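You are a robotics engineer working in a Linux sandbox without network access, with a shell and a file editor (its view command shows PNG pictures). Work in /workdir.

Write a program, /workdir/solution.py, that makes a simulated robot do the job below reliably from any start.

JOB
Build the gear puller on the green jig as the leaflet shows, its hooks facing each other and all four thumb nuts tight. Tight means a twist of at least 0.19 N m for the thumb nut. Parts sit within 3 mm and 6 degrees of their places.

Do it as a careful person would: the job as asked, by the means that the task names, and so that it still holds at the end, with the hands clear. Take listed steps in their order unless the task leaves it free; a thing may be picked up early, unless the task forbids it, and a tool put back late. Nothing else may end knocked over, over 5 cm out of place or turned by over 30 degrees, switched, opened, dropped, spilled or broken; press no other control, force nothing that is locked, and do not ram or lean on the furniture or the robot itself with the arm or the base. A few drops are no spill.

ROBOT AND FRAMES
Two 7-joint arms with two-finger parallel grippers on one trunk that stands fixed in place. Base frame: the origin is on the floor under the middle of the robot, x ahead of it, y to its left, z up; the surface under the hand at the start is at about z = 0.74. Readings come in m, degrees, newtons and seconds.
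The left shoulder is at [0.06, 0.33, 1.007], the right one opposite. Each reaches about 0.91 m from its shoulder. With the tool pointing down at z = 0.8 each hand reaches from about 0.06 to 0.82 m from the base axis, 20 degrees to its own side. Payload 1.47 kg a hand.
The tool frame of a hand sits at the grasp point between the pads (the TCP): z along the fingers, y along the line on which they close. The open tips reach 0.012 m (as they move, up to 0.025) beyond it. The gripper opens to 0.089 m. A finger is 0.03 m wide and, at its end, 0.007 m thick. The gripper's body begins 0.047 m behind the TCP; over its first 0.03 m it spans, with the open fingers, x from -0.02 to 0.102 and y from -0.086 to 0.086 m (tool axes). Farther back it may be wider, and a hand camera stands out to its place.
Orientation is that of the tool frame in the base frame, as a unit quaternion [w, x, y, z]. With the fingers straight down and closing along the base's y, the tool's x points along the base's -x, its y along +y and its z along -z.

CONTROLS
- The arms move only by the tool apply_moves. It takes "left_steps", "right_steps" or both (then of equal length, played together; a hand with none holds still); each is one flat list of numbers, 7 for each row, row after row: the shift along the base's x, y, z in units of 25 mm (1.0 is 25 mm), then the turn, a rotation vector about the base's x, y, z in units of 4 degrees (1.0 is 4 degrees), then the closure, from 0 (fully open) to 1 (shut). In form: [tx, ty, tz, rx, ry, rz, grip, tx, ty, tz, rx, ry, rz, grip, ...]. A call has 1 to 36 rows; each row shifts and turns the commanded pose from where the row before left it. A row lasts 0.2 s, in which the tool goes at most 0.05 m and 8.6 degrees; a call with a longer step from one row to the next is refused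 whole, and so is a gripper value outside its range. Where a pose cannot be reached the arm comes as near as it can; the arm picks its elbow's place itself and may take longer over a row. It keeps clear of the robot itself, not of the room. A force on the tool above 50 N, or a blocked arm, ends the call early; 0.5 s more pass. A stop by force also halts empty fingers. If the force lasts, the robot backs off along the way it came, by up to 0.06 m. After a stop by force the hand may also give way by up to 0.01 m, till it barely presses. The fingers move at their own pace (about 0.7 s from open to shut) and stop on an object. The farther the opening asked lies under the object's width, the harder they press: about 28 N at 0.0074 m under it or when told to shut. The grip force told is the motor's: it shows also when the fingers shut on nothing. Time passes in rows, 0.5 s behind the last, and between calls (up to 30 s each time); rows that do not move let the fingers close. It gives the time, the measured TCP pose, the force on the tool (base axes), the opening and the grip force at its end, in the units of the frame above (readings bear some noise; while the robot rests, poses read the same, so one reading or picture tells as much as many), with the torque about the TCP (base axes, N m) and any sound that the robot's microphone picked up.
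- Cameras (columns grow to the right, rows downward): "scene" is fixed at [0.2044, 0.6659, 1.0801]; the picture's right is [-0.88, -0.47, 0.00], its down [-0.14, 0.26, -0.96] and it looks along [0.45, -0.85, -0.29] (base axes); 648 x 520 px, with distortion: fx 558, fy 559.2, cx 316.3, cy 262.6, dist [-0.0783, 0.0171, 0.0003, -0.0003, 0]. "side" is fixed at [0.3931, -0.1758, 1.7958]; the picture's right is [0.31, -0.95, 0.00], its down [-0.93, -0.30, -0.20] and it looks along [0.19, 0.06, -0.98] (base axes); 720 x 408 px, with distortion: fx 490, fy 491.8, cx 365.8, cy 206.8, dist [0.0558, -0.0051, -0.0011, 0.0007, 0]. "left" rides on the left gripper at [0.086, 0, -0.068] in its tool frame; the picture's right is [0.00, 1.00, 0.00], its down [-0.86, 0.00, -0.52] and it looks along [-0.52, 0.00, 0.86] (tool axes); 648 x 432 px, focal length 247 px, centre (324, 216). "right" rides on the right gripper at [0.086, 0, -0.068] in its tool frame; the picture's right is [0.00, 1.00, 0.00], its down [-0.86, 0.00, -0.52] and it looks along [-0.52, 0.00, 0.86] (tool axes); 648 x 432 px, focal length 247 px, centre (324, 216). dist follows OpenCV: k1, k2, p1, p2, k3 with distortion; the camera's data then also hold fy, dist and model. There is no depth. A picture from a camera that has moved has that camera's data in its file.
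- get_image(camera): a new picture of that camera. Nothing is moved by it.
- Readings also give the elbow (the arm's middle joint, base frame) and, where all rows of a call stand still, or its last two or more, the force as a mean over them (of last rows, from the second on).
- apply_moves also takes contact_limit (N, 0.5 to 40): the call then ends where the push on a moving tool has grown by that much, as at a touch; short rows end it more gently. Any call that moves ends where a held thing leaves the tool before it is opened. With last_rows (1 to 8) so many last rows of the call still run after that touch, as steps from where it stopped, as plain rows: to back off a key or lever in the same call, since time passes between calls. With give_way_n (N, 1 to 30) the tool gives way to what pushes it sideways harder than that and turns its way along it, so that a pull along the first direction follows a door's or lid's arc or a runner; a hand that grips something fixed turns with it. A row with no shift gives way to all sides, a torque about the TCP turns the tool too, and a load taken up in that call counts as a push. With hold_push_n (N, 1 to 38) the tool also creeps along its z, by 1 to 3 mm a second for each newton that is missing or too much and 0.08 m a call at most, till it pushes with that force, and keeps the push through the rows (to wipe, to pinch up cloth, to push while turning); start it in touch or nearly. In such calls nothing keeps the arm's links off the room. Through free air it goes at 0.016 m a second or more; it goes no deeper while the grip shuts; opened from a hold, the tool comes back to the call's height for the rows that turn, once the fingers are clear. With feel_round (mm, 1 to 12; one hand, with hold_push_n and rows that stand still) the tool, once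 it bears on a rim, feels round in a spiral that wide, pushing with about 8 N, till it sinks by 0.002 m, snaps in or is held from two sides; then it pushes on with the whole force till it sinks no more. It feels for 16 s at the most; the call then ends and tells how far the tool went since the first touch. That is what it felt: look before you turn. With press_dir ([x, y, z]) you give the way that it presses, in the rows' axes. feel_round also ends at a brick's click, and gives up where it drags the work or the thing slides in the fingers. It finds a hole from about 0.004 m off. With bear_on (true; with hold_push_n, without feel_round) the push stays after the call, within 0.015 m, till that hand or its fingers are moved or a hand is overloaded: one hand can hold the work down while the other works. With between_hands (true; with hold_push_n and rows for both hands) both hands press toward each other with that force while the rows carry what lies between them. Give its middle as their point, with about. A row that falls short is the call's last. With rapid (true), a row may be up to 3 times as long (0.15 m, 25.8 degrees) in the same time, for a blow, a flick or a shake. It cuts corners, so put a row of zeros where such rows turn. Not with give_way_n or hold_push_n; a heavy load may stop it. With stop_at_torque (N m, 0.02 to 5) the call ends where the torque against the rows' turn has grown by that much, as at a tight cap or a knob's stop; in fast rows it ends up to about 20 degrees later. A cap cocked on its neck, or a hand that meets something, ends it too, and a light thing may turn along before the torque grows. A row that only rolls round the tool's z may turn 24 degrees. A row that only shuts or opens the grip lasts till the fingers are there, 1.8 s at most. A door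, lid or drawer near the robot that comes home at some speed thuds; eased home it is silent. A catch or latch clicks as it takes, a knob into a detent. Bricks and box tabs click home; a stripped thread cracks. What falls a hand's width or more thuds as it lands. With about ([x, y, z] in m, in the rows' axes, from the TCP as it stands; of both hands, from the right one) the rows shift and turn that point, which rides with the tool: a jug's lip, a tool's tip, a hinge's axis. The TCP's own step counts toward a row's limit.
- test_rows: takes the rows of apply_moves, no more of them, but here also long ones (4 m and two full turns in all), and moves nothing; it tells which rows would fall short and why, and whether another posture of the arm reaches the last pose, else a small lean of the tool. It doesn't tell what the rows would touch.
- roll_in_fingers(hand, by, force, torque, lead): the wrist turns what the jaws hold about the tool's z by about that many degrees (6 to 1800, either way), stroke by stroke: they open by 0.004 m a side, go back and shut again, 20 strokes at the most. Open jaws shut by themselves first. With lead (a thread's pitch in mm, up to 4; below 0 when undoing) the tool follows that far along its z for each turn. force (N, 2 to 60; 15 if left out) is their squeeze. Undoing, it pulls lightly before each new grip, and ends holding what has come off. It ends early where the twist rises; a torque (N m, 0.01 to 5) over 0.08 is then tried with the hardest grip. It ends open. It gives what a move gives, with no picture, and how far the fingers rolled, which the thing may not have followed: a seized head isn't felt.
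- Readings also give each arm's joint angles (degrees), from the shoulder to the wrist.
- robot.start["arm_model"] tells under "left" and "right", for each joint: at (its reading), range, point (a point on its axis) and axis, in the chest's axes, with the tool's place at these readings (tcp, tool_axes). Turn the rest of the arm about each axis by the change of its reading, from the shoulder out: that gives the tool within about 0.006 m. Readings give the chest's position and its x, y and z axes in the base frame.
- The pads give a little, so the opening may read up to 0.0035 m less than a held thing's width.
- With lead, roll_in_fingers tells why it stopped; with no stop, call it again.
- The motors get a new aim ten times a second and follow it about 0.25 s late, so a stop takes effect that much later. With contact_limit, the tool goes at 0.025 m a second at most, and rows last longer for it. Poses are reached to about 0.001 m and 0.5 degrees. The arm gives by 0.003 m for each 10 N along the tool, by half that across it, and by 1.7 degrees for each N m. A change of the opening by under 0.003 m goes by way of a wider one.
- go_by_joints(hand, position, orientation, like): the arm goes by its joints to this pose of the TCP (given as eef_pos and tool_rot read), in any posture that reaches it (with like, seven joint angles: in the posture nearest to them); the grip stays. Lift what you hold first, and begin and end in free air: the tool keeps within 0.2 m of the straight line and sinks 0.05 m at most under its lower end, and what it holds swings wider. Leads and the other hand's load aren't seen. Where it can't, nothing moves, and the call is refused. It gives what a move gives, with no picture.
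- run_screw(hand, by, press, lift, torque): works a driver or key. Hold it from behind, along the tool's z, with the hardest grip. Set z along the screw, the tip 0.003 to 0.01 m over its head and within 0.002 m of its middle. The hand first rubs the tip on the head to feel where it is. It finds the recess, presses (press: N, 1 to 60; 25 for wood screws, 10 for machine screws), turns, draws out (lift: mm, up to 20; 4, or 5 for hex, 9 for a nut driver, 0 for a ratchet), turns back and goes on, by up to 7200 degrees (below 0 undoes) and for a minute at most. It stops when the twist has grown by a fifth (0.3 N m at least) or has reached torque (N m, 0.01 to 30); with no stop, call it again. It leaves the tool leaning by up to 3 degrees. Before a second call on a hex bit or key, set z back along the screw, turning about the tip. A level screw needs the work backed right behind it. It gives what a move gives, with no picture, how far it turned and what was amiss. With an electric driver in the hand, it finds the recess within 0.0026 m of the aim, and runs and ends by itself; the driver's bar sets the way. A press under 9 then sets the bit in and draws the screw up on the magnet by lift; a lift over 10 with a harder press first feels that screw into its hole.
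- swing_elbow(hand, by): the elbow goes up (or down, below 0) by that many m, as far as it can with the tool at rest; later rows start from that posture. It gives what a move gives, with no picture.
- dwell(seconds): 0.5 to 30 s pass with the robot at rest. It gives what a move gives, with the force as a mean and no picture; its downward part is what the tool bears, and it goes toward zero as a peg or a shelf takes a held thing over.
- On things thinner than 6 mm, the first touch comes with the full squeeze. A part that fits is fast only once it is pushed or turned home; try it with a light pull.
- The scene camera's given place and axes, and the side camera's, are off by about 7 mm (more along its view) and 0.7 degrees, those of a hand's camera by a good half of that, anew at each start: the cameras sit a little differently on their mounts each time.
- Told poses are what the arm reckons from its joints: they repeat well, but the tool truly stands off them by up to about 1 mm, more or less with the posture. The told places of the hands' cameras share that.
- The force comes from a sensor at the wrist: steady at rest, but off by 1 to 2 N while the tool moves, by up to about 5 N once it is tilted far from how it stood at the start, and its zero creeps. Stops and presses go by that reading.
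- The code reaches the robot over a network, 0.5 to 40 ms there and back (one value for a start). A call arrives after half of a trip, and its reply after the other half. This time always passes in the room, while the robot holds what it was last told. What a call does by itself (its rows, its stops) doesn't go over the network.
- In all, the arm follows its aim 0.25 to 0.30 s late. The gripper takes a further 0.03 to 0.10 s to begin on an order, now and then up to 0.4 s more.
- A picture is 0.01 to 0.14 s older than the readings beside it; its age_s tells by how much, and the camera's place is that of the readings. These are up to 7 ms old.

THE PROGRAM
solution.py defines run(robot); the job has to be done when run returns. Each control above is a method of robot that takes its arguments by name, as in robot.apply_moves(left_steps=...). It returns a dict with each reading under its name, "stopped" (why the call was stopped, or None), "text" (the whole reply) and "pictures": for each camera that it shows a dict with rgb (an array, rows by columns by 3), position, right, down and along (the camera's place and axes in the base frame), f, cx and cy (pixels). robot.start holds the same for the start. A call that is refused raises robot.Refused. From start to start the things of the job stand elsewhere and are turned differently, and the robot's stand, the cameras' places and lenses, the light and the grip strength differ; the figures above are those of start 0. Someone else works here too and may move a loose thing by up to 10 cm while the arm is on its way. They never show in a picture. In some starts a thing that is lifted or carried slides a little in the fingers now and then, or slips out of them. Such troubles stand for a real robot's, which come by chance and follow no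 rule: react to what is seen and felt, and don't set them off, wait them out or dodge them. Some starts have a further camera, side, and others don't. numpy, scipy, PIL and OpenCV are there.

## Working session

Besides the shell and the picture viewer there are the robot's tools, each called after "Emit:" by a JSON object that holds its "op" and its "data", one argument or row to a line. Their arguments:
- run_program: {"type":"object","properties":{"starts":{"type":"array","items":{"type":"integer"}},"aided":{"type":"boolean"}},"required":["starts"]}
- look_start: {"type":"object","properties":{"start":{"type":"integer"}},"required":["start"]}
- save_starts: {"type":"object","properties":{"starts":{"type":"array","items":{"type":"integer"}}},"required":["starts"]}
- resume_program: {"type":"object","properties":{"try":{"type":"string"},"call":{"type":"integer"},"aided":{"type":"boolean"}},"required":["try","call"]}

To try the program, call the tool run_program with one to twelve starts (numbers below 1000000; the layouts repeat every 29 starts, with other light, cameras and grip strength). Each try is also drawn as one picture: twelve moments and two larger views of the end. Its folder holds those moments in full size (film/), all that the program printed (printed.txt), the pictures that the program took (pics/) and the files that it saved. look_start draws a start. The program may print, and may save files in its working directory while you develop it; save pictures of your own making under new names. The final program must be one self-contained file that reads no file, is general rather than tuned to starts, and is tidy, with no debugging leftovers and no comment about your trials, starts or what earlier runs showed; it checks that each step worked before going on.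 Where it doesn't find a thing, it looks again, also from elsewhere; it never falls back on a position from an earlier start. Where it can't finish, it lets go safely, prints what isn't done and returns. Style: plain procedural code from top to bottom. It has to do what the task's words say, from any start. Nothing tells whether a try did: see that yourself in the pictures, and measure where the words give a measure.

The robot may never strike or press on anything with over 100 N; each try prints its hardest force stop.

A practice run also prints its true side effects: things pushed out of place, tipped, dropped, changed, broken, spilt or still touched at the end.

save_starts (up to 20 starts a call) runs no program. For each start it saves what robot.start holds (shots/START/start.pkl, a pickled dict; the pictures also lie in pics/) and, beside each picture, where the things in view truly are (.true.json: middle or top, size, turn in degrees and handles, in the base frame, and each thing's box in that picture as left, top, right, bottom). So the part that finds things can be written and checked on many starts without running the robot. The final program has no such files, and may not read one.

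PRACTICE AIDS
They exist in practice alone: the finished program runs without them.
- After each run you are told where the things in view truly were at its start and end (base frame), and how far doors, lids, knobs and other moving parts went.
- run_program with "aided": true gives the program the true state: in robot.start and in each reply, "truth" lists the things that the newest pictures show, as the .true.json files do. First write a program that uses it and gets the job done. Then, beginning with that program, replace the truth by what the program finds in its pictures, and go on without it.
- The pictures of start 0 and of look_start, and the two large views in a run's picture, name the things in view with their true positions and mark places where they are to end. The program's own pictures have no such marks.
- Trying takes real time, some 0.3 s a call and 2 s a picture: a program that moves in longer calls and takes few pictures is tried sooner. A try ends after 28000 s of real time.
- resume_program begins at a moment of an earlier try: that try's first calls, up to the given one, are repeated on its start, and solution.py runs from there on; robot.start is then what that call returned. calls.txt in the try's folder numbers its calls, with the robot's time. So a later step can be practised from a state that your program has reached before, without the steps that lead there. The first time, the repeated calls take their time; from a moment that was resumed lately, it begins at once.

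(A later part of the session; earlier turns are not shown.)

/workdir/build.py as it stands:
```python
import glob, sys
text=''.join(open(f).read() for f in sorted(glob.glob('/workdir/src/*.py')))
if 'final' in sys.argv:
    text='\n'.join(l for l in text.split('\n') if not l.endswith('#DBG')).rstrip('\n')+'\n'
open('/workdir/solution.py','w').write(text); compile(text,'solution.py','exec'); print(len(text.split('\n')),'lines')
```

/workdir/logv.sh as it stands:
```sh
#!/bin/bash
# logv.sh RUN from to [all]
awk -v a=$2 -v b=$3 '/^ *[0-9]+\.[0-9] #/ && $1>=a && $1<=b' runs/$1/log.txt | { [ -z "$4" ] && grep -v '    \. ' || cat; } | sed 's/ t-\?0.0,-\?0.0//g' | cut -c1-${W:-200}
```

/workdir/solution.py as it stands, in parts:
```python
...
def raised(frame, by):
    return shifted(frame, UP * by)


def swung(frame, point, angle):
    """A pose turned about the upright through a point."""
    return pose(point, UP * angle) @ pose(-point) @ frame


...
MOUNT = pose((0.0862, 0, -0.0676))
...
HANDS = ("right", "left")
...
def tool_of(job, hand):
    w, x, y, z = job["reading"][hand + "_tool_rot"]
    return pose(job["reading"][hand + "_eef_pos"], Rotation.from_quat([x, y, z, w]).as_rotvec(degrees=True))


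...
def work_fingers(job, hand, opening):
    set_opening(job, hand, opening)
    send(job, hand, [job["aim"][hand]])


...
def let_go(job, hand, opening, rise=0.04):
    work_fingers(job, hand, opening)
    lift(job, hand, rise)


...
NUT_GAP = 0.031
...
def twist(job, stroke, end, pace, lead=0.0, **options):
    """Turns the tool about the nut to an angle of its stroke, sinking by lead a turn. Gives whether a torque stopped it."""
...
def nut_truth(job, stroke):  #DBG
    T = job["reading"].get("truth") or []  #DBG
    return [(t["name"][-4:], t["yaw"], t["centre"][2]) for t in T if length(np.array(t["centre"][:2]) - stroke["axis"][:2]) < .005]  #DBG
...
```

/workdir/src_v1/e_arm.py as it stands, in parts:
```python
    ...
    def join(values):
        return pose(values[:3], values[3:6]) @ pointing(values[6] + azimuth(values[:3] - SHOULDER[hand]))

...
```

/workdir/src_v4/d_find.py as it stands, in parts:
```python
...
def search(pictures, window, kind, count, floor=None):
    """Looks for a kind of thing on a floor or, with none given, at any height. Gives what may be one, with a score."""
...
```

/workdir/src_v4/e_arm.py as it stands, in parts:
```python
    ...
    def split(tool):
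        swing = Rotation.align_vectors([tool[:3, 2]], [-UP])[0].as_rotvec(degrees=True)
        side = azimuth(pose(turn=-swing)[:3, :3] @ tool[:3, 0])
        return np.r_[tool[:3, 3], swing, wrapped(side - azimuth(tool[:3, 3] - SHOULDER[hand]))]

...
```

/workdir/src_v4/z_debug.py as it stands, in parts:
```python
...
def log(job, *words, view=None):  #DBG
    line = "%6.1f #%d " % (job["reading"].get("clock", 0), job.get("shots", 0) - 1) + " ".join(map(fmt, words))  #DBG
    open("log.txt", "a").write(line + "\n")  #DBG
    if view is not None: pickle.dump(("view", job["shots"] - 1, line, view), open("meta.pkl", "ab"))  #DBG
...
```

```bash
cd /workdir && W=210 ./logv.sh 015_start25 1010 1150 all | tail -75
```

```text
1025.0 #55    . r rows 6 {'rapid': False} (734.7 -95.4 806.2 y-14.1 t-11.6,3.0) F [0.40 0.40 0.70] M [-0.03 0.07 -0.02] op 30.7 0.1   
1025.9 #55    . r rows 1  (734.9 -95.5 806.3 y-14.1 t-11.6,3.2) F [0.40 0.50 1.0] M [-0.02 0.06 -0.02] op 23.5 23.8   HT nut 0.5 0.1 22.9 0 36
1031.1 #55    . r rows 13 {'rapid': False, 'stop_at_torque': 0.26} (736.4 -92.7 806.6 y-49.9 t-7.4,9.3) F [0.10 0.30 1.2] M [0.01 0.07 0.13] op 24.0 24   HT nut 0.8 -0.1 23.3 0 60
1031.1 #55 tighten 0.26 0 False [('bolt', 80.0, 0.767), (' nut', 10.0, 0.784)]
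1032.3 #55    . r rows 1  (736.5 -92.6 806.5 y-50.4 t-7.3,9.4) F [0.30 0.20 0.90] M [0.00 0.05 -0.03] op 30.7 0   
1033.9 #55    . r rows 5 {'rapid': False} (734.9 -95.8 806.0 y-14.2 t-11.6,3.0) F [0.30 -0.10 0.70] M [0.00 0.07 -0.02] op 30.7 0   
1034.9 #55    . r rows 1  (734.5 -95.4 806.5 y-14.2 t-11.6,3.0) F [-0.10 -0.10 1.4] M [-0.03 0.04 -0.01] op 24.0 23.7   HT nut 0.9 0.2 23.2 0 24
1040.5 #55    . r rows 13 {'rapid': False, 'stop_at_torque': 0.25} (736.5 -92.5 806.7 y-49.7 t-7.4,9.3) F [0.20 0.30 0.90] M [0.01 0.08 0.13] op 24.0 23.9   HT nut 0.9 0.1 23.4 0 59
1040.5 #55 tighten 0.26 0.01 False [('bolt', 80.0, 0.767), (' nut', 9.0, 0.784)]
1041.5 #55    . r rows 1  (736.5 -92.5 806.7 y-50.2 t-7.4,9.3) F [0.50 0.40 0.80] M [-0.02 0.07 -0.03] op 30.7 0.1   
1043.2 #55    . r rows 5 {'rapid': False} (734.7 -95.0 806.7 y-14.3 t-11.5,3.3) F [0.10 0.10 0.80] M [0.02 0.03 -0.02] op 30.7 0   
1044.1 #55    . r rows 1  (734.9 -95.4 806.7 y-14.3 t-11.5,3.3) F [0.60 -0.40 1.0] M [-0.02 0.08 -0.01] op 24.0 23.6   HT nut 0.5 0.1 23.3 0 23
1049.3 #55    . r rows 13 {'rapid': False, 'stop_at_torque': 0.25} (736.3 -92.3 806.7 y-49.9 t-7.5,9.3) F [0.30 0.20 1.1] M [0.02 0.08 0.14] op 24.0 23.9   HT nut 1.1 0.1 23.4 0 57
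1049.3 #55 tighten 0.26 0.01 False [('bolt', 80.0, 0.767), (' nut', 7.0, 0.784)]
1050.3 #55    . r rows 1  (736.4 -92.3 806.6 y-50.5 t-7.5,9.4) F [0.30 0.40 0.60] M [-0.02 0.04 -0.03] op 30.7 0   
1052.0 #55    . r rows 5 {'rapid': False} (734.9 -94.5 806.9 y-14.3 t-11.7,3.2) F [0.40 0.10 1.0] M [0.02 0.08 -0.03] op 30.7 0   
1053.2 #55    . r rows 1  (734.9 -95.5 806.9 y-14.3 t-11.7,3.4) F [-0.90 -2.2 1.3] M [-0.04 0.08 -0.01] op 24.0 23.4   HT nut 0.4 0.0 23.5 0 21
1057.9 #55    . r rows 13 {'rapid': False, 'stop_at_torque': 0.24} (736.5 -92.5 806.8 y-49.8 t-7.6,9.5) F [1.2 -1.0 0.60] M [-0.07 0.11 0.12] op 23.5 24.3   HT nut 0.8 0.1 23.5 0 56
1057.9 #55 tighten 0.26 0.02 False [('bolt', 79.0, 0.767), (' nut', 6.0, 0.784)]
1058.9 #55    . r rows 1  (736.4 -92.5 806.9 y-50.5 t-7.7,9.1) F [0.30 0.00 0.90] M [0.03 0.06 -0.03] op 30.7 0   
1060.7 #55    . r rows 5 {'rapid': False} (735.2 -94.1 806.6 y-14.4 t-11.8,3.0) F [0.40 0.20 1.3] M [0.01 0.08 -0.02] op 30.7 0   
1061.7 #55    . r rows 1  (735.3 -95.5 806.4 y-14.4 t-11.8,3.1) F [-0.40 -2.2 1.5] M [-0.07 0.10 -0.01] op 24.0 23.7   HT nut 0.1 0.2 22.9 0 21
1066.0 #55    . r rows 13 {'rapid': False, 'stop_at_torque': 0.25} (736.4 -92.4 806.5 y-50.0 t-7.7,9.4) F [-1.0 -2.4 1.9] M [-0.08 0.14 0.14] op 23.5 23.9   HT nut 0.9 0.1 23.2 0 56
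1066.0 #55 tighten 0.26 0.01 False [('bolt', 79.0, 0.767), (' nut', 6.0, 0.784)]
1067.0 #55    . r rows 1  (736.3 -92.3 806.3 y-50.5 t-7.5,9.5) F [0.40 0.30 1.0] M [-0.01 0.07 -0.03] op 30.7 0.1   
1068.6 #55    . r rows 5 {'rapid': False} (735.4 -94.9 806.9 y-14.5 t-11.5,3.1) F [0.20 0.20 1.0] M [-0.02 0.05 -0.02] op 30.7 0.1   
1069.5 #55    . r rows 1  (734.9 -95.4 806.7 y-14.4 t-11.5,3.2) F [-1.2 -1.9 1.3] M [-0.04 0.09 0.01] op 24.0 24   HT nut 0.5 0.2 23.3 0 20
1074.4 #55    . r rows 13 {'rapid': False, 'stop_at_torque': 0.23} (736.4 -92.3 806.7 y-50.3 t-7.5,9.3) F [-2.1 -3.0 1.6] M [0.01 0.02 0.07] op 23.5 24.3   HT nut 1.1 0.2 23.4 0 55
1074.4 #55 tighten 0.26 0.03 False [('bolt', 79.0, 0.767), (' nut', 5.0, 0.784)]
1075.4 #55    . r rows 1  (737.0 -91.4 806.7 y-50.3 t-7.5,9.3) F [0.40 0.20 0.90] M [0.01 0.07 -0.03] op 30.7 0.1   
1077.0 #55    . r rows 5 {'rapid': False} (735.9 -94.0 806.9 y-14.6 t-11.8,3.1) F [0.20 -0.10 0.90] M [0.04 0.06 -0.02] op 30.7 0   
1077.9 #55    . r rows 1  (735.6 -95.5 806.5 y-14.5 t-11.6,3.3) F [-1.3 -2.4 1.5] M [-0.03 0.09 0.00] op 24.0 24.1   HT nut -0.2 0.2 23.0 0 20
1082.8 #55    . r rows 13 {'rapid': False, 'stop_at_torque': 0.24} (736.3 -92.1 806.0 y-50.3 t-7.4,9.4) F [-3.1 -2.4 1.0] M [-0.03 0.09 0.10] op 23.5 24   HT nut 1.4 0.2 22.8 0 54
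1082.8 #55 tighten 0.26 0.02 False [('bolt', 79.0, 0.767), (' nut', 4.0, 0.784)]
1084.2 #55    . r rows 1  (736.3 -92.0 806.1 y-50.3 t-7.6,9.4) F [0.40 0.00 1.0] M [0.04 0.07 -0.03] op 30.7 0   
1085.8 #55    . r rows 5 {'rapid': False} (735.2 -93.9 806.5 y-14.4 t-11.6,3.1) F [0.10 0.40 1.2] M [-0.02 0.06 -0.02] op 30.7 0.1   
1086.7 #55    . r rows 1  (735.1 -95.3 806.7 y-14.5 t-11.6,3.3) F [-1.0 -2.4 1.4] M [-0.03 0.08 0.00] op 24.0 23.8   HT nut 0.3 0.3 23.3 0 19
1091.2 #55    . r rows 13 {'rapid': False, 'stop_at_torque': 0.24} (736.4 -92.5 806.2 y-50.2 t-7.6,9.4) F [-1.6 -2.4 1.4] M [-0.03 0.05 0.11] op 23.5 24   HT nut 1.0 0.1 22.9 0 53
1091.2 #55 tighten 0.26 0.02 False [('bolt', 79.0, 0.767), (' nut', 3.0, 0.784)]
1092.2 #55    . r rows 1  (737.2 -91.3 806.3 y-50.2 t-7.6,9.4) F [0.50 0.10 1.0] M [0.01 0.08 -0.04] op 30.7 0.1   
1093.7 #55    . r rows 5 {'rapid': False} (735.7 -93.5 806.4 y-14.3 t-11.6,3.2) F [0.30 0.20 0.80] M [0.00 0.07 -0.02] op 30.7 0   
1094.7 #55    . r rows 1  (735.6 -95.5 806.3 y-14.3 t-11.5,3.4) F [-0.90 -2.4 1.4] M [-0.05 0.13 0.00] op 24.0 23.8   HT nut -0.1 0.2 22.8 0 17
1099.5 #55    . r rows 13 {'rapid': False, 'stop_at_torque': 0.24} (736.7 -92.9 806.2 y-50.1 t-7.7,9.3) F [-1.1 -2.7 2.0] M [-0.09 0.11 0.08] op 23.5 23.8   HT nut 0.5 0.1 22.8 0 53
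1099.5 #55 tighten 0.26 0.02 False [('bolt', 78.0, 0.767), (' nut', 3.0, 0.784)]
1100.5 #55    . r rows 1  (737.6 -91.5 806.5 y-50.3 t-7.6,9.4) F [0.60 0.20 0.90] M [0.00 0.09 -0.04] op 30.7 0.1   
1101.8 #55    . r rows 4 {'rapid': False} (735.6 -92.8 806.4 y-26.2 t-10.7,5.7) F [0.40 0.50 1.1] M [-0.04 0.08 -0.03] op 30.7 0   
1102.8 #55    . r rows 1  (735.2 -94.2 806.5 y-26.5 t-10.6,5.8) F [-1.9 -2.1 1.5] M [-0.03 0.11 -0.03] op 24.0 23.8   HT nut 0.7 0.2 23.2 0 29
1107.2 #55    . r rows 13 {'rapid': False, 'stop_at_torque': 0.195} (737.2 -93.2 806.1 y-50.2 t-7.5,9.3) F [-0.90 -2.4 1.4] M [-0.09 0.12 0.08] op 23.5 24.4   HT nut 0.0 0.2 22.6 0 52
1107.2 #55 tighten 0.195 0 False [('bolt', 78.0, 0.767), (' nut', 2.0, 0.784)]
1108.1 #55    . r rows 1  (737.5 -91.2 806.8 y-50.3 t-7.5,9.3) F [0.30 0.30 0.90] M [-0.02 0.04 -0.03] op 30.7 0   
1109.7 #55    . r rows 4 {'rapid': False} (735.5 -93.0 806.5 y-26.4 t-10.8,5.2) F [0.60 0.00 0.70] M [0.01 0.11 -0.03] op 30.7 0.2   
1110.6 #55    . r rows 1  (735.3 -94.4 806.4 y-26.4 t-10.7,5.4) F [-1.6 -1.4 1.5] M [-0.09 0.12 -0.03] op 24.0 23.9   HT nut 0.6 0.2 23.0 0 28
1114.6 #55    . r rows 13 {'rapid': False, 'stop_at_torque': 0.195} (736.9 -92.7 806.2 y-50.3 t-7.3,9.7) F [-1.1 -2.4 1.9] M [-0.05 0.20 0.05] op 23.5 23.6   HT nut 0.5 0.2 22.8 0 52
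1114.6 #55 tighten 0.195 0 False [('bolt', 78.0, 0.767), (' nut', 2.0, 0.784)]
1115.8 #55    . r rows 1  (737.5 -92.1 806.0 y-50.3 t-7.6,9.1) F [0.50 0.10 1.1] M [0.01 0.08 -0.03] op 30.7 0.1   
1117.3 #55    . r rows 4 {'rapid': False} (735.7 -93.2 806.0 y-26.5 t-10.6,5.5) F [0.40 -0.20 1.1] M [0.07 0.08 -0.01] op 30.7 0   
1118.3 #55    . r rows 1  (735.8 -94.3 806.8 y-26.5 t-10.4,5.6) F [-2.1 -1.4 1.7] M [-0.07 0.08 -0.05] op 24.0 23.8   HT nut 0.2 0.4 23.3 0 28
1123.1 #55    . r rows 13 {'rapid': False, 'stop_at_torque': 0.235} (737.2 -93.2 806.8 y-50.4 t-7.3,9.4) F [-1.9 -2.7 1.3] M [-0.05 0.06 0.08] op 23.5 23.5   HT nut -0.1 0.1 23.3 0 51
1123.1 #55 tighten 0.195 -0.04 False [('bolt', 78.0, 0.767), (' nut', 1.0, 0.784)]
1124.5 #55    . r rows 1  (737.2 -93.1 806.8 y-50.4 t-7.3,9.4) F [0.40 0.20 0.70] M [0.01 0.07 -0.03] op 30.7 0.1   
1125.9 #55    . r rows 4 {'rapid': False} (735.7 -93.3 806.6 y-26.6 t-10.5,5.4) F [0.50 0.00 0.90] M [0.01 0.09 -0.03] op 30.7 0   
1126.8 #55    . r rows 1  (735.7 -94.6 806.5 y-26.6 t-10.4,5.5) F [-1.2 -1.8 1.4] M [-0.03 0.10 -0.02] op 24.0 23.8   HT nut 0.2 0.1 23.0 0 28
1132.4 #55    . r rows 13 {'rapid': False, 'stop_at_torque': 0.185} (737.2 -93.0 806.7 y-50.3 t-7.4,9.3) F [-2.3 -2.8 1.8] M [-0.01 0.08 0.08] op 23.5 24   HT nut 0.1 0.3 23.2 0 51
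1132.4 #55 tighten 0.195 0.01 False [('bolt', 78.0, 0.767), (' nut', 1.0, 0.784)]
1133.8 #55    . r rows 1  (737.2 -92.9 806.7 y-50.4 t-7.4,9.3) F [0.40 0.30 1.3] M [-0.01 0.08 -0.04] op 30.7 0.1   
1135.3 #55    . r rows 4 {'rapid': False} (736.5 -93.4 807.4 y-26.5 t-10.6,5.4) F [0.40 0.10 1.1] M [0.01 0.08 -0.02] op 30.7 0.1   
1136.3 #55    . r rows 1  (736.3 -94.6 806.4 y-26.6 t-10.6,5.7) F [-1.1 -1.8 1.4] M [-0.09 0.09 -0.05] op 24.0 23.9   HT nut -0.4 0.4 22.8 0 28
1140.4 #55    . r rows 13 {'rapid': False, 'stop_at_torque': 0.225} (737.4 -93.4 806.3 y-50.4 t-7.4,9.6) F [-2.2 -3.0 1.7] M [-0.02 0.06 0.06] op 24.0 23.8   HT nut -0.3 0.1 22.7 0 50
1140.4 #55 tighten 0.195 -0.03 False [('bolt', 78.0, 0.767), (' nut', 0.0, 0.784)]
1141.8 #55    . r rows 1  (737.3 -93.3 806.4 y-50.4 t-7.4,9.4) F [0.40 0.10 0.90] M [0.02 0.07 -0.03] op 30.7 0   
1143.1 #55    . r rows 4 {'rapid': False} (736.1 -93.8 806.4 y-26.9 t-10.7,5.6) F [0.60 0.20 0.80] M [-0.02 0.10 -0.03] op 30.7 0.1   
1144.1 #55    . r rows 1  (735.9 -94.8 806.9 y-26.8 t-10.5,5.7) F [-1.5 -1.6 1.8] M [-0.01 0.13 -0.02] op 24.0 23.7   HT nut -0.2 -0.0 23.4 0 27
1148.9 #55    . r rows 13 {'rapid': False, 'stop_at_torque': 0.185} (737.3 -93.4 806.9 y-50.7 t-7.6,9.7) F [-0.40 -2.9 1.2] M [-0.03 0.09 0.07] op 24.0 24.2   HT nut -0.5 0.1 23.3 0 51
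1148.9 #55 tighten 0.195 0.01 False [('bolt', 78.0, 0.767), (' nut', 0.0, 0.784)]
1149.8 #55    . r rows 1  (738.0 -92.6 806.7 y-50.8 t-7.8,9.3) F [0.50 0.10 0.90] M [0.02 0.08 -0.04] op 35.5 0.1   
```

```bash
cd /workdir && grep -v '    \. ' runs/013_start18/log.txt | cut -c1-200; grep roll runs/013_start18/log.txt | cut -c1-400; cat exp_nut.py | head -70
```

```text
 567.4 #-1 START [('bolt', -98.0, 0.767), (' nut', 175.0, 0.784)]
 571.2 #-1 TRIAL 0.12 2 pre 0.01 True dt 1.2 end M -0.07 stopped in row 3  [('bolt', -98.0, 0.767), (' nut', 172.0, 0.784)]
 577.5 #-1 TRIAL 0.14 2 pre 0 True dt 3.7 end M -0.06 stopped in row 8  [('bolt', -99.0, 0.767), (' nut', 166.0, 0.784)]
 581.1 #-1 TRIAL 0.16 2 pre 0.01 True dt 1 end M 0.03 stopped in row 3  [('bolt', -99.0, 0.767), (' nut', 164.0, 0.784)]
 584.7 #-1 TRIAL 0.17 2 pre 0.04 True dt 1 end M -0.05 stopped in row 3  [('bolt', -100.0, 0.767), (' nut', 162.0, 0.784)]
 588.3 #-1 TRIAL 0.18 2 pre 0.01 True dt 1 end M -0.08 stopped in row 3  [('bolt', -99.0, 0.767), (' nut', 162.0, 0.784)]
 592.6 #-1 TRIAL 0.19 2 pre -0.01 True dt 1.3 end M -0.03 stopped in row 3  [('bolt', -100.0, 0.767), (' nut', 161.0, 0.784)]
 597.4 #-1 TRIAL 0.2 2 pre 0 True dt 2.2 end M -0.08 stopped in row 5  [('bolt', -99.0, 0.767), (' nut', 160.0, 0.784)]
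 602.5 #-1 TRIAL 0.17 1 pre 0.03 True dt 2.5 end M -0.07 stopped in row 6  [('bolt', -100.0, 0.767), (' nut', 159.0, 0.784)]
 608.7 #-1 TRIAL 0.19 1 pre 0.03 True dt 3.2 end M -0.03 stopped in row 6  [('bolt', -100.0, 0.767), (' nut', 158.0, 0.784)]
 616.2 #-1 TRIAL 0.21 1 pre -0.04 False dt 4.9 end M 0.13  [('bolt', -100.0, 0.767), (' nut', 156.0, 0.784)]
 620.0 #-1 TRIAL 0.17 4 pre 0.04 True dt 1.2 end M -0.06 stopped in row 3  [('bolt', -100.0, 0.767), (' nut', 156.0, 0.784)]
 624.1 #-1 TRIAL 0.19 4 pre 0.02 True dt 1.5 end M -0.05 stopped in row 3  [('bolt', -100.0, 0.767), (' nut', 156.0, 0.784)]
 628.5 #-1 TRIAL 0.21 4 pre 0.02 True dt 1.8 end M -0.05 stopped in row 4  [('bolt', -100.0, 0.767), (' nut', 156.0, 0.784)]
 632.1 #-1 TRIAL 0.17 8 pre 0.03 True dt 1 end M -0.05 stopped in row 3  [('bolt', -98.0, 0.767), (' nut', 157.0, 0.784)]
 636.4 #-1 TRIAL 0.19 8 pre 0.02 False dt 1.8 end M 0.07  [('bolt', -100.0, 0.767), (' nut', 155.0, 0.784)]
 640.9 #-1 TRIAL 0.21 8 pre -0.01 False dt 1.8 end M 0.13  [('bolt', -100.0, 0.767), (' nut', 155.0, 0.784)]
 645.6 #-1 TRIAL 0.17 16 pre 0.02 False dt 1.8 end M 0.09  [('bolt', -100.0, 0.767), (' nut', 155.0, 0.784)]
 650.3 #-1 TRIAL 0.19 16 pre -0.01 False dt 1.7 end M 0.08  [('bolt', -100.0, 0.767), (' nut', 155.0, 0.784)]
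 655.2 #-1 TRIAL 0.21 16 pre 0.04 False dt 1.7 end M 0.08  [('bolt', -100.0, 0.767), (' nut', 154.0, 0.784)]
 659.1 #-1 TRIAL 0.17 24 pre 0.04 True dt 0.9 end M -0.06 stopped in row 2  [('bolt', -99.0, 0.767), (' nut', 156.0, 0.784)]
 663.5 #-1 TRIAL 0.19 24 pre 0.02 True dt 1.9 end M -0.02 stopped in row 4  [('bolt', -99.0, 0.767), (' nut', 156.0, 0.784)]
 668.4 #-1 TRIAL 0.21 24 pre 0 False dt 1.8 end M 0.09  [('bolt', -101.0, 0.767), (' nut', 154.0, 0.784)]
 683.0 #-1 ROLL 0.19 None [('bolt', -101.0, 0.767), (' nut', 154.0, 0.784)]
 689.9 #-1 ROLL 0.2 None [('bolt', -101.0, 0.767), (' nut', 153.0, 0.784)]
 696.3 #-1 ROLL 0.22 None [('bolt', -101.0, 0.767), (' nut', 153.0, 0.784)]
 683.0 #-1    . r roll (639.6 -82.2 801.4 y-61.7 t0.1,-0.3) F [0.30 0.20 -0.20] M [-0.03 0.04 0.00] op 35.6 0.2  {'fingers rolled': 40.0, 'strokes': 2} HT nut 1.0 0.1 17.4 0 -144
 689.9 #-1    . r roll (640.6 -81.7 801.3 y-101.3 t0.0,-0.4) F [0.30 0.40 0.00] M [-0.06 0.03 0.01] op 35.6 0.1  {'fingers rolled': 40.0, 'strokes': 1} HT nut 1.5 0.3 17.3 0 -106
 696.3 #-1    . r roll (640.9 -82.2 801.3 y-141.5 t0.0,-0.4) F [0.20 0.20 -0.20] M [-0.03 0.03 -0.01] op 36.0 0  {'fingers rolled': 40.0, 'strokes': 1} HT nut 1.3 -0.2 17.3 0 -66


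def run(robot):
    job = {"robot": robot, "reading": robot.start, "grip": dict.fromkeys(HANDS, 0.0), "mount": dict.fromkeys(HANDS, MOUNT)}
    hand = "left"
    def go(turn, dz, grip, lead_rows=0, per=24, **opt):
        n = max(1, int(np.ceil(abs(turn) / per)))
        job["grip"][hand] = grip
        rows = still(lead_rows) + [(np.array([0, 0, dz / n]), np.array([0, 0, turn / n]))] * n
        return send(job, hand, rows, **opt)
    def truth(T=None):
        T = T or job["reading"].get("truth") or []
        log(job, "   truth", [(t["name"][-4:], t["yaw"], t["centre"][2]) for t in T if abs(t["centre"][0] - .64) < .005 and abs(t["centre"][1] - .017) < .005])
    closed, opened = 1 - 0.0195 / WIDE_OPEN, 1 - 0.030 / WIDE_OPEN
    go(0, 0, opened)
    go(168, 0, opened)
    for k in range(10):
        go(0, 0, closed)
        stopped = go(-336, -0.0011, closed, stop_at_torque=0.08)
        truth()
        if stopped:
            break
        go(0, 0, opened)
        go(336, 0, opened)
    take_picture(job, hand)
    truth(job["truth"])
    for limit in (0.12, 0.18, 0.22, 0.25, 0.28, 0.31, 0.35, 0.45):
        go(0, 0, opened)
        go(20, 0, opened)
        go(0, 0, 1.0)
        log(job, "LIMIT", limit)
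        go(-60, 0, 1.0, per=3, stop_at_torque=limit)
        log(job, job["reading"]["stopped"])
        truth()
        take_picture(job, hand)
        truth(job["truth"])
    go(0, 0, opened)
    for per in (8, 24):
        go(120, 0, opened)
        go(0, 0, 1.0)
        go(-120, 0, 1.0, per=per, stop_at_torque=0.45)
        go(0, 0, opened)
        take_picture(job, hand)
        truth(job["truth"])
    job["reading"] = robot.roll_in_fingers(hand=hand, by=90, torque=0.6, force=60)
    log_reply(job, hand, "roll")
    take_picture(job, hand)
    truth(job["truth"])
    go(0, 0.04, opened)
    take_picture(job, hand)
```

```bash
cd /workdir && cat > torq.py <<'EOF'
import sys,re,glob,numpy as np
num=lambda s:[float(x) for x in s.split()]
rows=[]
for r in sorted(sum([glob.glob('runs/%s*'%a) for a in sys.argv[1:]],[])):
    L=open(r+'/log.txt').read().split('\n'); cur=None; out=[]
    for i,l in enumerate(L):
        if ' STROKE ' in l: cur=dict(pace=l.split()[-1],hand=L[i+1].split()[3],M=[],F=[],res='',rel=[],g=0); out.append(cur)
        if ' tighten ' in l:
            w=l.split(); e=L[i-1]; free=L[i-3]
            M=num(re.search(r'M \[(.*?)\]',e).group(1)); M0=num(re.search(r'M \[(.*?)\]',free).group(1))
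            F=np.array(num(re.search(r'F \[(.*?)\]',e).group(1)))-num(re.search(r'F \[(.*?)\]',free).group(1))
            g=float(re.search(r'op [\d.]+ ([\d.]+)',e).group(1)); cur['g']=g
            cur['res']+=('F' if w[5]=='True' else '.') if float(w[3])>.2 else ('T' if w[5]=='True' else 'x')
            if w[5]=='False': cur['M'].append(M[2]-M0[2]); cur['F'].append(np.hypot(*F[:2])); rows.append((r,M[2]-M0[2],np.hypot(*F[:2]),F[2],g,len(cur['res'])))
            t=re.findall(r"', ([-\d.]+), 0",l)
            if len(t)==2: cur['rel'].append(float(t[1])-float(t[0]))
    for c in out:
        rel=np.degrees(np.unwrap(np.radians(c['rel']))) if c['rel'] else [0]
        print(r[5:],c['hand'],c['pace'],'g%.0f'%c['g'],c['res'].ljust(15),'M',' '.join('%d'%round(m*100) for m in c['M']).ljust(28),'F',' '.join('%.0f'%m for m in c['F']).ljust(18),'turn',' '.join('%d'%(rel[0]-x) for x in rel))
EOF
python3 torq.py 015
```

```text
015_start10 r 24 g25 .........T      M 13 10 10 10 9 11 12 13 15    F 3 3 3 3 3 3 3 3 3  turn 0 5 5 7 7 9 9 9 10 11
015_start10 r 24 g25 .........T      M 14 19 17 21 19 21 19 22 19   F 3 3 2 3 2 3 3 4 5  turn 0 1 3 3 4 5 6 5 5 5
015_start10 r 24 g25 .........T      M 11 15 14 14 15 17 20 23 23   F 1 0 0 1 0 0 0 0 0  turn 0 1 3 4 4 5 6 6 7 7
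015_start10 r 24 g26 .........T      M 15 17 17 16 14 14 11 12 11   F 0 0 1 0 0 0 0 2 0  turn 0 1 2 3 4 4 5 6 7 7
015_start11 l 24 g28 ..F.F           M 11 13 19                     F 3 3 3              turn 0 1 2 3 3
015_start11 l 24 g28 .FF             M 14                           F 1                  turn 0 1 2
015_start11 l 24 g28 .FF             M 11                           F 3                  turn 0 1 1
015_start11 r 24 g28 FF              M                              F                    turn 0 2
015_start14 l 24 g29 ..FF            M 18 20                        F 1 0                turn 0 1 2 3
015_start14 l 24 g28 .....F...T      M 14 16 13 15 19 19 17 22      F 0 1 0 0 1 1 0 0    turn 0 1 2 2 4 4 5 6 6 6
015_start14 l 24 g28 FF              M                              F                    turn 0 1
015_start14 r 24 g28 FF              M                              F                    turn 0 1
015_start16 l 24 g28 .F..F           M 12 12 14                     F 2 4 4              turn 0 4 4 5 5
015_start16 r 24 g28 ....F.F         M 18 17 17 19 14               F 4 2 0 0 1          turn 0 2 3 3 4 5 5
015_start16 r 24 g28 .........T      M 16 20 17 17 13 13 11 9 9     F 3 2 2 4 2 3 2 3 3  turn 0 0 1 1 1 3 4 5 4 5
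015_start16 r 24 g28 FF              M                              F                    turn 0 1
015_start20 l 24 g27 ........FT      M 6 13 16 12 12 12 12 15       F 0 4 3 3 4 3 4 5    turn 0 18 18 19 21 21 23 24 23 24
015_start20 r 24 g28 ..F.F           M 17 16 18                     F 3 3 3              turn 0 2 3 3 4
015_start20 r 24 g28 ...F.F          M 11 11 19 18                  F 2 3 4 0            turn 0 2 3 4 5 5
015_start20 l 24 g28 ..F.F           M 16 17 17                     F 2 0 1              turn 0 1 1 3 3
015_start22 l 24 g28 .F.F            M 10 16                        F 1 0                turn 0 0 2 2
015_start22 r 24 g28 .........T      M 17 8 12 12 10 9 11 9 14      F 1 1 0 1 1 1 1 3 2  turn 0 2 3 3 4 5 5 6 6 6
015_start22 r 24 g28 FF              M                              F                    turn 0 0
015_start22 r 24 g28 .........T      M 19 17 15 12 12 12 11 10 12   F 3 3 3 3 2 2 3 2 3  turn 0 0 0 2 3 3 3 5 6 6
015_start23 l 24 g28 ..F.F           M 18 14 14                     F 0 0 0              turn 0 2 2 2 2
015_start23 l 24 g28 .......F.T      M 11 9 12 11 10 12 13 15       F 1 2 3 3 3 2 3 0    turn 0 1 2 3 3 4 5 5 6 6
015_start23 l 24 g28 F.F             M 20                           F 0                  turn 0 0 1
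015_start23 l 24 g28 .....F...T      M 14 11 11 11 13 13 16 15      F 1 1 0 1 1 1 0 1    turn 0 1 1 1 2 3 3 3 3 3
015_start25 r 8 g23 .........T      M 19 15 16 15 14 12 11 7 11    F 1 2 3 3 4 3 3 3 4  turn 0 0 1 1 2 2 3 3 4 4
015_start25 r 8 g24 .........xxxxxx M 15 15 16 15 16 9 12 13 10 11 8 9 11 8 10 F 0 0 0 1 3 4 4 3 3 3 3 3 4 4 3 turn 0 1 3 3 3 4 5 6 5 6 6 7 7 8 8
015_start25 r 24 g24 ........FT      M 16 14 12 14 17 14 13 16      F 0 1 3 4 3 3 4 4    turn 0 0 2 3 4 4 4 5 6 6
015_start25 r 24 g24 .........xT     M 14 11 14 14 16 17 19 18 18 21 F 3 3 2 3 3 3 3 3 3 3 turn 0 1 2 3 3 3 3 5 6 6 6
015_start28 l 24 g27 .........T      M 8 9 13 16 15 16 18 17 17     F 0 0 1 1 3 3 3 2 3  turn 0 3 4 5 5 6 7 8 9 8
015_start28 r 24 g28 ........FT      M 14 15 13 16 15 15 16 14      F 3 3 3 3 3 4 3 3    turn 0 0 0 2 2 3 3 4 5 5
015_start28 r 24 g28 .........T      M 17 23 20 19 19 20 19 18 16   F 1 0 0 4 2 3 3 3 4  turn 0 0 1 2 3 3 4 4 5 5
015_start28 r 24 g27 .........T      M 9 10 11 9 14 12 13 17 19     F 2 3 3 3 3 3 3 4 4  turn 0 1 2 4 4 4 5 6 7 7
015_start5 r 24 g28 .........T      M 14 15 18 13 14 14 16 15 13   F 0 0 0 4 3 3 3 3 3  turn 0 1 2 2 3 4 4 6 6 7
015_start5 r 24 g27 .........T      M 13 15 12 14 15 8 15 17 19    F 3 4 3 4 3 3 3 3 4  turn 0 2 3 4 4 5 6 7 8 8
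015_start5 r 24 g28 .........T      M 11 14 13 13 13 12 16 17 19   F 3 3 3 4 3 3 4 4 3  turn 0 2 3 4 4 5 6 7 7 7
015_start5 r 24 g27 .........T      M 15 8 6 8 10 10 12 11 13      F 0 0 3 3 4 3 5 4 4  turn 0 5 5 6 7 8 8 8 9 9
015_start7 l 24 g27 .F...F          M 9 15 15 15                   F 1 1 1 3            turn 0 1 3 3 4 5
015_start7 r 24 g28 .F...F          M 20 18 16 15                  F 3 4 4 3            turn 0 2 3 5 6 5
015_start7 l 24 g28 .FF             M 20                           F 1                  turn 0 0 2
015_start7 l 24 g27 ....FF          M 2 3 6 13                     F 0 0 0 0            turn 0 36 71 91 91 91
015_start9 r 24 g28 FF              M                              F                    turn 0 1
015_start9 r 24 g28 ....F.F         M 20 17 14 13 15               F 2 1 0 0 0          turn 0 2 3 3 5 5 5
015_start9 r 24 g28 .........T      M 23 20 14 15 15 14 12 11 13   F 0 0 0 0 0 1 2 3 2  turn 0 0 2 3 3 4 5 6 7 7
015_start9 r 24 g28 .FF             M 12                           F 0                  turn 0 -1 0
```

```bash
cd /workdir && grep -ih "sound\|crack\|thud\|click" runs/015*/log.txt | cut -c1-260 | sed 's/.*op /op /' | sort | uniq -c | sort -rn | head -8; grep -n -m1 ' tighten ' runs/015_start11/log.txt; n=$(grep -n -m1 ' tighten ' runs/015_start11/log.txt | cut -d: -f1); sed -n "$((n-9)),$((n))p" runs/015_start11/log.txt | cut -c1-200; head -3 runs/015_start11/calls.txt; grep -n "stop_at_torque" runs/015_start11/calls.txt | head -10 | cut -c1-200
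```

```text
461: 508.0 #48 tighten 0.26 -0.01 False [('bolt', 20.0, 0.767), (' nut', -76.0, 0.784)]
 493.8 #48    . l rows 1  (640.3 17.2 802.0 y174.0 t-0.1,0.3) F [0.30 0.30 -0.50] M [-0.05 0.05 -0.02] op 30.5 0.1   
 497.3 #48    . l rows 14 {'rapid': True} (640.3 17.0 802.4 y132.2 t0.1,0.2) F [0.50 0.40 0.20] M [-0.05 0.07 -0.02] op 30.5 0   
 498.4 #48    . l rows 1  (640.2 16.5 802.6 y132.1 t0.0,0.1) F [1.9 0.90 0.40] M [-0.01 0.08 0.01] op 24.0 27.5   HT nut 0.5 0.2 18.6 1 -83
 500.1 #48    . l rows 14 {'rapid': True, 'stop_at_torque': 0.08} (639.6 16.9 802.0 y32.0 t0.2,-0.2) F [0.50 0.40 -0.10] M [-0.02 0.00 -0.01] op 23.5 27.4 stopped in row 6 (left hand): the torque grew
 500.1 #48 stroke True 0.0868 [('bolt', 22.0, 0.767), (' nut', -51.0, 0.784)]
 501.1 #48    . l rows 1  (639.5 16.9 802.0 y32.0 t0.2,-0.3) F [0.30 0.10 0.10] M [-0.02 0.07 0.00] op 30.5 0.1   
 501.9 #48    . l rows 1 {'rapid': True} (639.7 17.2 804.1 y18.2 t0.2,-0.3) F [0.40 0.10 -0.20] M [-0.02 0.08 -0.01] op 30.5 0   
 502.8 #48    . l rows 1  (639.6 17.3 804.1 y18.2 t0.2,-0.3) F [0.20 0.30 -0.30] M [-0.01 0.09 -0.02] op 24.0 28.3   HT nut 0.3 0.5 20.1 0 -69
 508.0 #48    . l rows 13 {'rapid': False, 'stop_at_torque': 0.27} (639.3 17.7 804.1 y-17.5 t-0.1,-0.3) F [-0.20 2.6 0.70] M [-0.01 0.05 0.10] op 24.0 27.4   HT nut 0.9 0.6 20.1 0 -59
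 508.0 #48 tighten 0.26 -0.01 False [('bolt', 20.0, 0.767), (' nut', -76.0, 0.784)]
1 3.5 s go_by_joints
2 7.3 s go_by_joints
3 9.8 s apply_moves
```

```bash
cd /workdir && grep -n " 49[89]\.\| 50[012]\." runs/015_start11/calls.txt; cat > exp_ratchet.py <<'EOF'

def run(robot):
    job = {"robot": robot, "reading": robot.start, "grip": {"left": 1.0, "right": 0.0}, "mount": dict.fromkeys(HANDS, MOUNT)}
    job["aim"] = {hand: tool_of(job, hand) for hand in HANDS}
    hand = "left"; t0 = tool_of(job, hand); axis = t0[:3, 3].copy()
    stroke = {"hand": hand, "axis": axis, "start": swung(raised(t0, 0.002), axis, 100), "angle": 300, "pace": 24, "high": 0}
    def trial(tag, gap, goal, pace, span, sense=1):
        work_fingers(job, hand, NUT_GAP); twist(job, stroke, 130, 24); free = job["reading"]["left_moment"][2]
        work_fingers(job, hand, gap); pre = job["reading"]["left_moment"][2] - free; g = job["reading"]["left_finger_force"]
        got = twist(job, stroke, 130 + sense * span, pace, stop_at_torque=goal)
        t = nut_truth(job, stroke)
        log(job, "TRIAL", tag, "grip", g, "goal", goal, "pre", pre, got, "end M", job["reading"]["left_moment"][2] - free, (job["reading"]["stopped"] or "")[:17], t, "rel", (t[1][1] - t[0][1]) % 360 if len(t) == 2 else None)
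    log(job, "START", nut_truth(job, stroke))
    weak = 0.0195
    for goal in (0.1, 0.12, 0.14, 0.16, 0.18, 0.2): trial("weak", weak, goal, 2, 36)
    for _ in range(14): trial("weak", weak, 0.26, 3, 36)
    for goal in (0.16, 0.18, 0.2, 0.22, 0.24, 0.26, 0.28, 0.4, 0.4): trial("strong", 0, goal, 2, 36)
    for goal in (0.1, 0.14, 0.18, 0.22, 0.26, 0.4): trial("undo", 0, goal, 2, 24, -1)
    let_go(job, hand, 0.035)
EOF
python3 build.py && cat exp_ratchet.py >> solution.py
```

```text
281:281 498.4 s apply_moves
282:282 500.1 s apply_moves
283:283 501.1 s apply_moves
284:284 501.9 s apply_moves
285:285 502.8 s apply_moves
1650 lines
```

Emit:
{"op": "resume_program", "data": {
  "try": "015_start11",
  "call": 282,
  "aided": true
}}

```text
start 11: the program ran to its end; ended at 753 s after 142 calls; force stops 0; side effects: none; picture: runs/016_start11/film.png
truly, at the start (base frame, m): puller bolt middle [0.473, 0.073, 0.76], turned 121.0 degrees; puller bolt middle [0.611, 0.2, 0.76], turned 35.0 degrees; puller bolt middle [0.482, -0.071, 0.76], turned 88.0 degrees; puller bolt middle [0.79, -0.04, 0.76], turned 126.0 degrees; link strap middle [0.527, 0.302, 0.757], turned -79.0 degrees; link strap middle [0.579, 0.311, 0.757], turned -83.0 degrees; link strap middle [0.63, 0.319, 0.757], turned -78.0 degrees; link strap middle [0.681, 0.328, 0.757], turned -81.0 degrees; red puller yoke middle [0.708, 0.129, 0.748], turned -84.0 degrees; puller leg middle [0.649, -0.152, 0.748], turned 85.0 degrees; puller leg middle [0.514, -0.258, 0.748], turned -70.0 degrees; thumb nut middle [0.424, 0.093, 0.747], turned -49.0 degrees; thumb nut middle [0.691, -0.037, 0.748], turned -125.0 degrees; thumb nut middle [0.758, -0.222, 0.748], turned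 88.0 degrees; thumb nut middle [0.701, 0.017, 0.748], turned 112.0 degrees; strap rest middle [0.604, 0.315, 0.747], turned 9.0 degrees
truly, at the end (base frame, m): puller bolt middle [0.641, -0.047, 0.767], turned 90.0 degrees; puller bolt middle [0.64, 0.017, 0.767], turned 20.0 degrees; puller bolt middle [0.59, 0.041, 0.767], turned 151.0 degrees; puller bolt middle [0.59, -0.071, 0.767], turned 151.0 degrees; link strap middle [0.615, 0.029, 0.754], turned -25.0 degrees; link strap middle [0.615, 0.029, 0.774], turned -26.0 degrees; link strap middle [0.615, -0.059, 0.754], turned 26.0 degrees; link strap middle [0.616, -0.059, 0.774], turned 26.0 degrees; red puller yoke middle [0.639, -0.015, 0.764], turned -88.0 degrees; puller leg middle [0.546, 0.036, 0.764], turned 91.0 degrees; puller leg middle [0.547, -0.067, 0.764], turned -89.0 degrees; thumb nut middle [0.64, 0.017, 0.784], turned -77.0 degrees; thumb nut middle [0.575, 0.125, 0.748], turned -126.0 degrees; thumb nut middle [0.758, -0.222, 0.748], turned 88.0 degrees; thumb nut middle [0.435, -0.015, 0.748], turned 112.0 degrees; leaflet middle [0.909, -0.015, 0.882], turned -90.0 degrees
```

```bash
cd /workdir; grep -v '    \. ' runs/016_start11/log.txt | cut -c1-200
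```

```text
 500.1 #-1 START [('bolt', 22.0, 0.767), (' nut', -51.0, 0.784)]
 505.4 #-1 TRIAL weak grip 13.9 goal 0.1 pre -0.01 True end M -0.06 stopped in row 6  [('bolt', 22.0, 0.767), (' nut', -58.0, 0.784)] rel 280
 511.4 #-1 TRIAL weak grip 13.9 goal 0.12 pre 0 True end M -0.05 stopped in row 8  [('bolt', 22.0, 0.767), (' nut', -63.0, 0.784)] rel 275
 517.8 #-1 TRIAL weak grip 16.6 goal 0.14 pre 0.01 True end M -0.06 stopped in row 9  [('bolt', 20.0, 0.767), (' nut', -66.0, 0.784)] rel 274
 526.0 #-1 TRIAL weak grip 16.6 goal 0.16 pre 0 True end M -0.05 stopped in row 13 [('bolt', 20.0, 0.767), (' nut', -69.0, 0.784)] rel 271
 536.3 #-1 TRIAL weak grip 16.1 goal 0.18 pre 0.02 False end M 0.09  [('bolt', 20.0, 0.767), (' nut', -71.0, 0.784)] rel 269
 545.7 #-1 TRIAL weak grip 17 goal 0.2 pre 0.01 False end M 0.09  [('bolt', 19.0, 0.767), (' nut', -73.0, 0.784)] rel 268
 553.0 #-1 TRIAL weak grip 16.2 goal 0.26 pre 0.02 False end M 0.1  [('bolt', 19.0, 0.767), (' nut', -74.0, 0.784)] rel 267
 561.1 #-1 TRIAL weak grip 13.4 goal 0.26 pre 0.03 False end M 0.1  [('bolt', 19.0, 0.767), (' nut', -75.0, 0.784)] rel 266
 569.5 #-1 TRIAL weak grip 13.4 goal 0.26 pre 0.03 False end M 0.09  [('bolt', 19.0, 0.767), (' nut', -75.0, 0.784)] rel 266
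 577.6 #-1 TRIAL weak grip 16.2 goal 0.26 pre 0.01 False end M 0.1  [('bolt', 19.0, 0.767), (' nut', -76.0, 0.784)] rel 265
 585.4 #-1 TRIAL weak grip 16.1 goal 0.26 pre 0 False end M 0.09  [('bolt', 19.0, 0.767), (' nut', -77.0, 0.784)] rel 264
 593.5 #-1 TRIAL weak grip 15.8 goal 0.26 pre 0.02 False end M 0.11  [('bolt', 18.0, 0.767), (' nut', -78.0, 0.784)] rel 264
 601.6 #-1 TRIAL weak grip 13 goal 0.26 pre 0.01 False end M 0.09  [('bolt', 18.0, 0.767), (' nut', -78.0, 0.784)] rel 264
 608.5 #-1 TRIAL weak grip 13.5 goal 0.26 pre 0 False end M 0.08  [('bolt', 18.0, 0.767), (' nut', -79.0, 0.784)] rel 263
 615.8 #-1 TRIAL weak grip 14.2 goal 0.26 pre 0.13 False end M 0.12  [('bolt', 18.0, 0.767), (' nut', -79.0, 0.784)] rel 263
 624.0 #-1 TRIAL weak grip 13.7 goal 0.26 pre 0.02 False end M 0.13  [('bolt', 18.0, 0.767), (' nut', -80.0, 0.784)] rel 262
 632.6 #-1 TRIAL weak grip 13.2 goal 0.26 pre 0.01 False end M 0.1  [('bolt', 18.0, 0.767), (' nut', -81.0, 0.784)] rel 261
 641.1 #-1 TRIAL weak grip 15.3 goal 0.26 pre 0 False end M 0.14  [('bolt', 18.0, 0.767), (' nut', -81.0, 0.784)] rel 261
 649.9 #-1 TRIAL weak grip 15.3 goal 0.26 pre 0 False end M 0.12  [('bolt', 18.0, 0.767), (' nut', -82.0, 0.784)] rel 260
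 657.8 #-1 TRIAL weak grip 15.6 goal 0.26 pre 0.03 False end M 0.18  [('bolt', 17.0, 0.767), (' nut', -82.0, 0.784)] rel 261
 661.7 #-1 TRIAL strong grip 28.2 goal 0.16 pre 0.04 True end M -0.06 stopped in row 3  [('bolt', 18.0, 0.767), (' nut', -81.0, 0.784)] rel 261
 665.4 #-1 TRIAL strong grip 27.9 goal 0.18 pre 0.01 True end M -0.09 stopped in row 3  [('bolt', 19.0, 0.767), (' nut', -81.0, 0.784)] rel 260
 669.3 #-1 TRIAL strong grip 28.2 goal 0.2 pre 0.01 True end M -0.09 stopped in row 3  [('bolt', 19.0, 0.767), (' nut', -81.0, 0.784)] rel 260
 675.4 #-1 TRIAL strong grip 28.2 goal 0.22 pre 0.03 True end M -0.08 stopped in row 8  [('bolt', 18.0, 0.767), (' nut', -83.0, 0.784)] rel 259
 684.6 #-1 TRIAL strong grip 27.6 goal 0.24 pre 0.04 False end M 0.18  [('bolt', 17.0, 0.767), (' nut', -84.0, 0.784)] rel 259
 693.6 #-1 TRIAL strong grip 27.6 goal 0.26 pre 0.05 False end M 0.2  [('bolt', 17.0, 0.767), (' nut', -86.0, 0.784)] rel 257
 702.9 #-1 TRIAL strong grip 27.5 goal 0.28 pre 0.05 False end M 0.14  [('bolt', 17.0, 0.767), (' nut', -87.0, 0.784)] rel 256
 711.4 #-1 TRIAL strong grip 27.7 goal 0.4 pre 0.07 False end M 0.15  [('bolt', 17.0, 0.767), (' nut', -88.0, 0.784)] rel 255
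 720.1 #-1 TRIAL strong grip 28.1 goal 0.4 pre 0.04 False end M 0.11  [('bolt', 17.0, 0.767), (' nut', -89.0, 0.784)] rel 254
 724.6 #-1 TRIAL undo grip 28 goal 0.1 pre 0.03 True end M 0.15 stopped in row 3  [('bolt', 17.0, 0.767), (' nut', -88.0, 0.784)] rel 255
 728.3 #-1 TRIAL undo grip 27.2 goal 0.14 pre 0.04 True end M 0.16 stopped in row 3  [('bolt', 18.0, 0.767), (' nut', -88.0, 0.784)] rel 254
 732.7 #-1 TRIAL undo grip 27.7 goal 0.18 pre 0.05 True end M 0.14 stopped in row 3  [('bolt', 17.0, 0.767), (' nut', -88.0, 0.784)] rel 255
 737.8 #-1 TRIAL undo grip 27.9 goal 0.22 pre 0.04 True end M 0.15 stopped in row 6  [('bolt', 18.0, 0.767), (' nut', -87.0, 0.784)] rel 255
 743.0 #-1 TRIAL undo grip 28 goal 0.26 pre 0.02 True end M 0.13 stopped in row 8  [('bolt', 19.0, 0.767), (' nut', -86.0, 0.784)] rel 255
 750.7 #-1 TRIAL undo grip 27.4 goal 0.4 pre 0.02 False end M -0.15  [('bolt', 19.0, 0.767), (' nut', -77.0, 0.784)] rel 264
```

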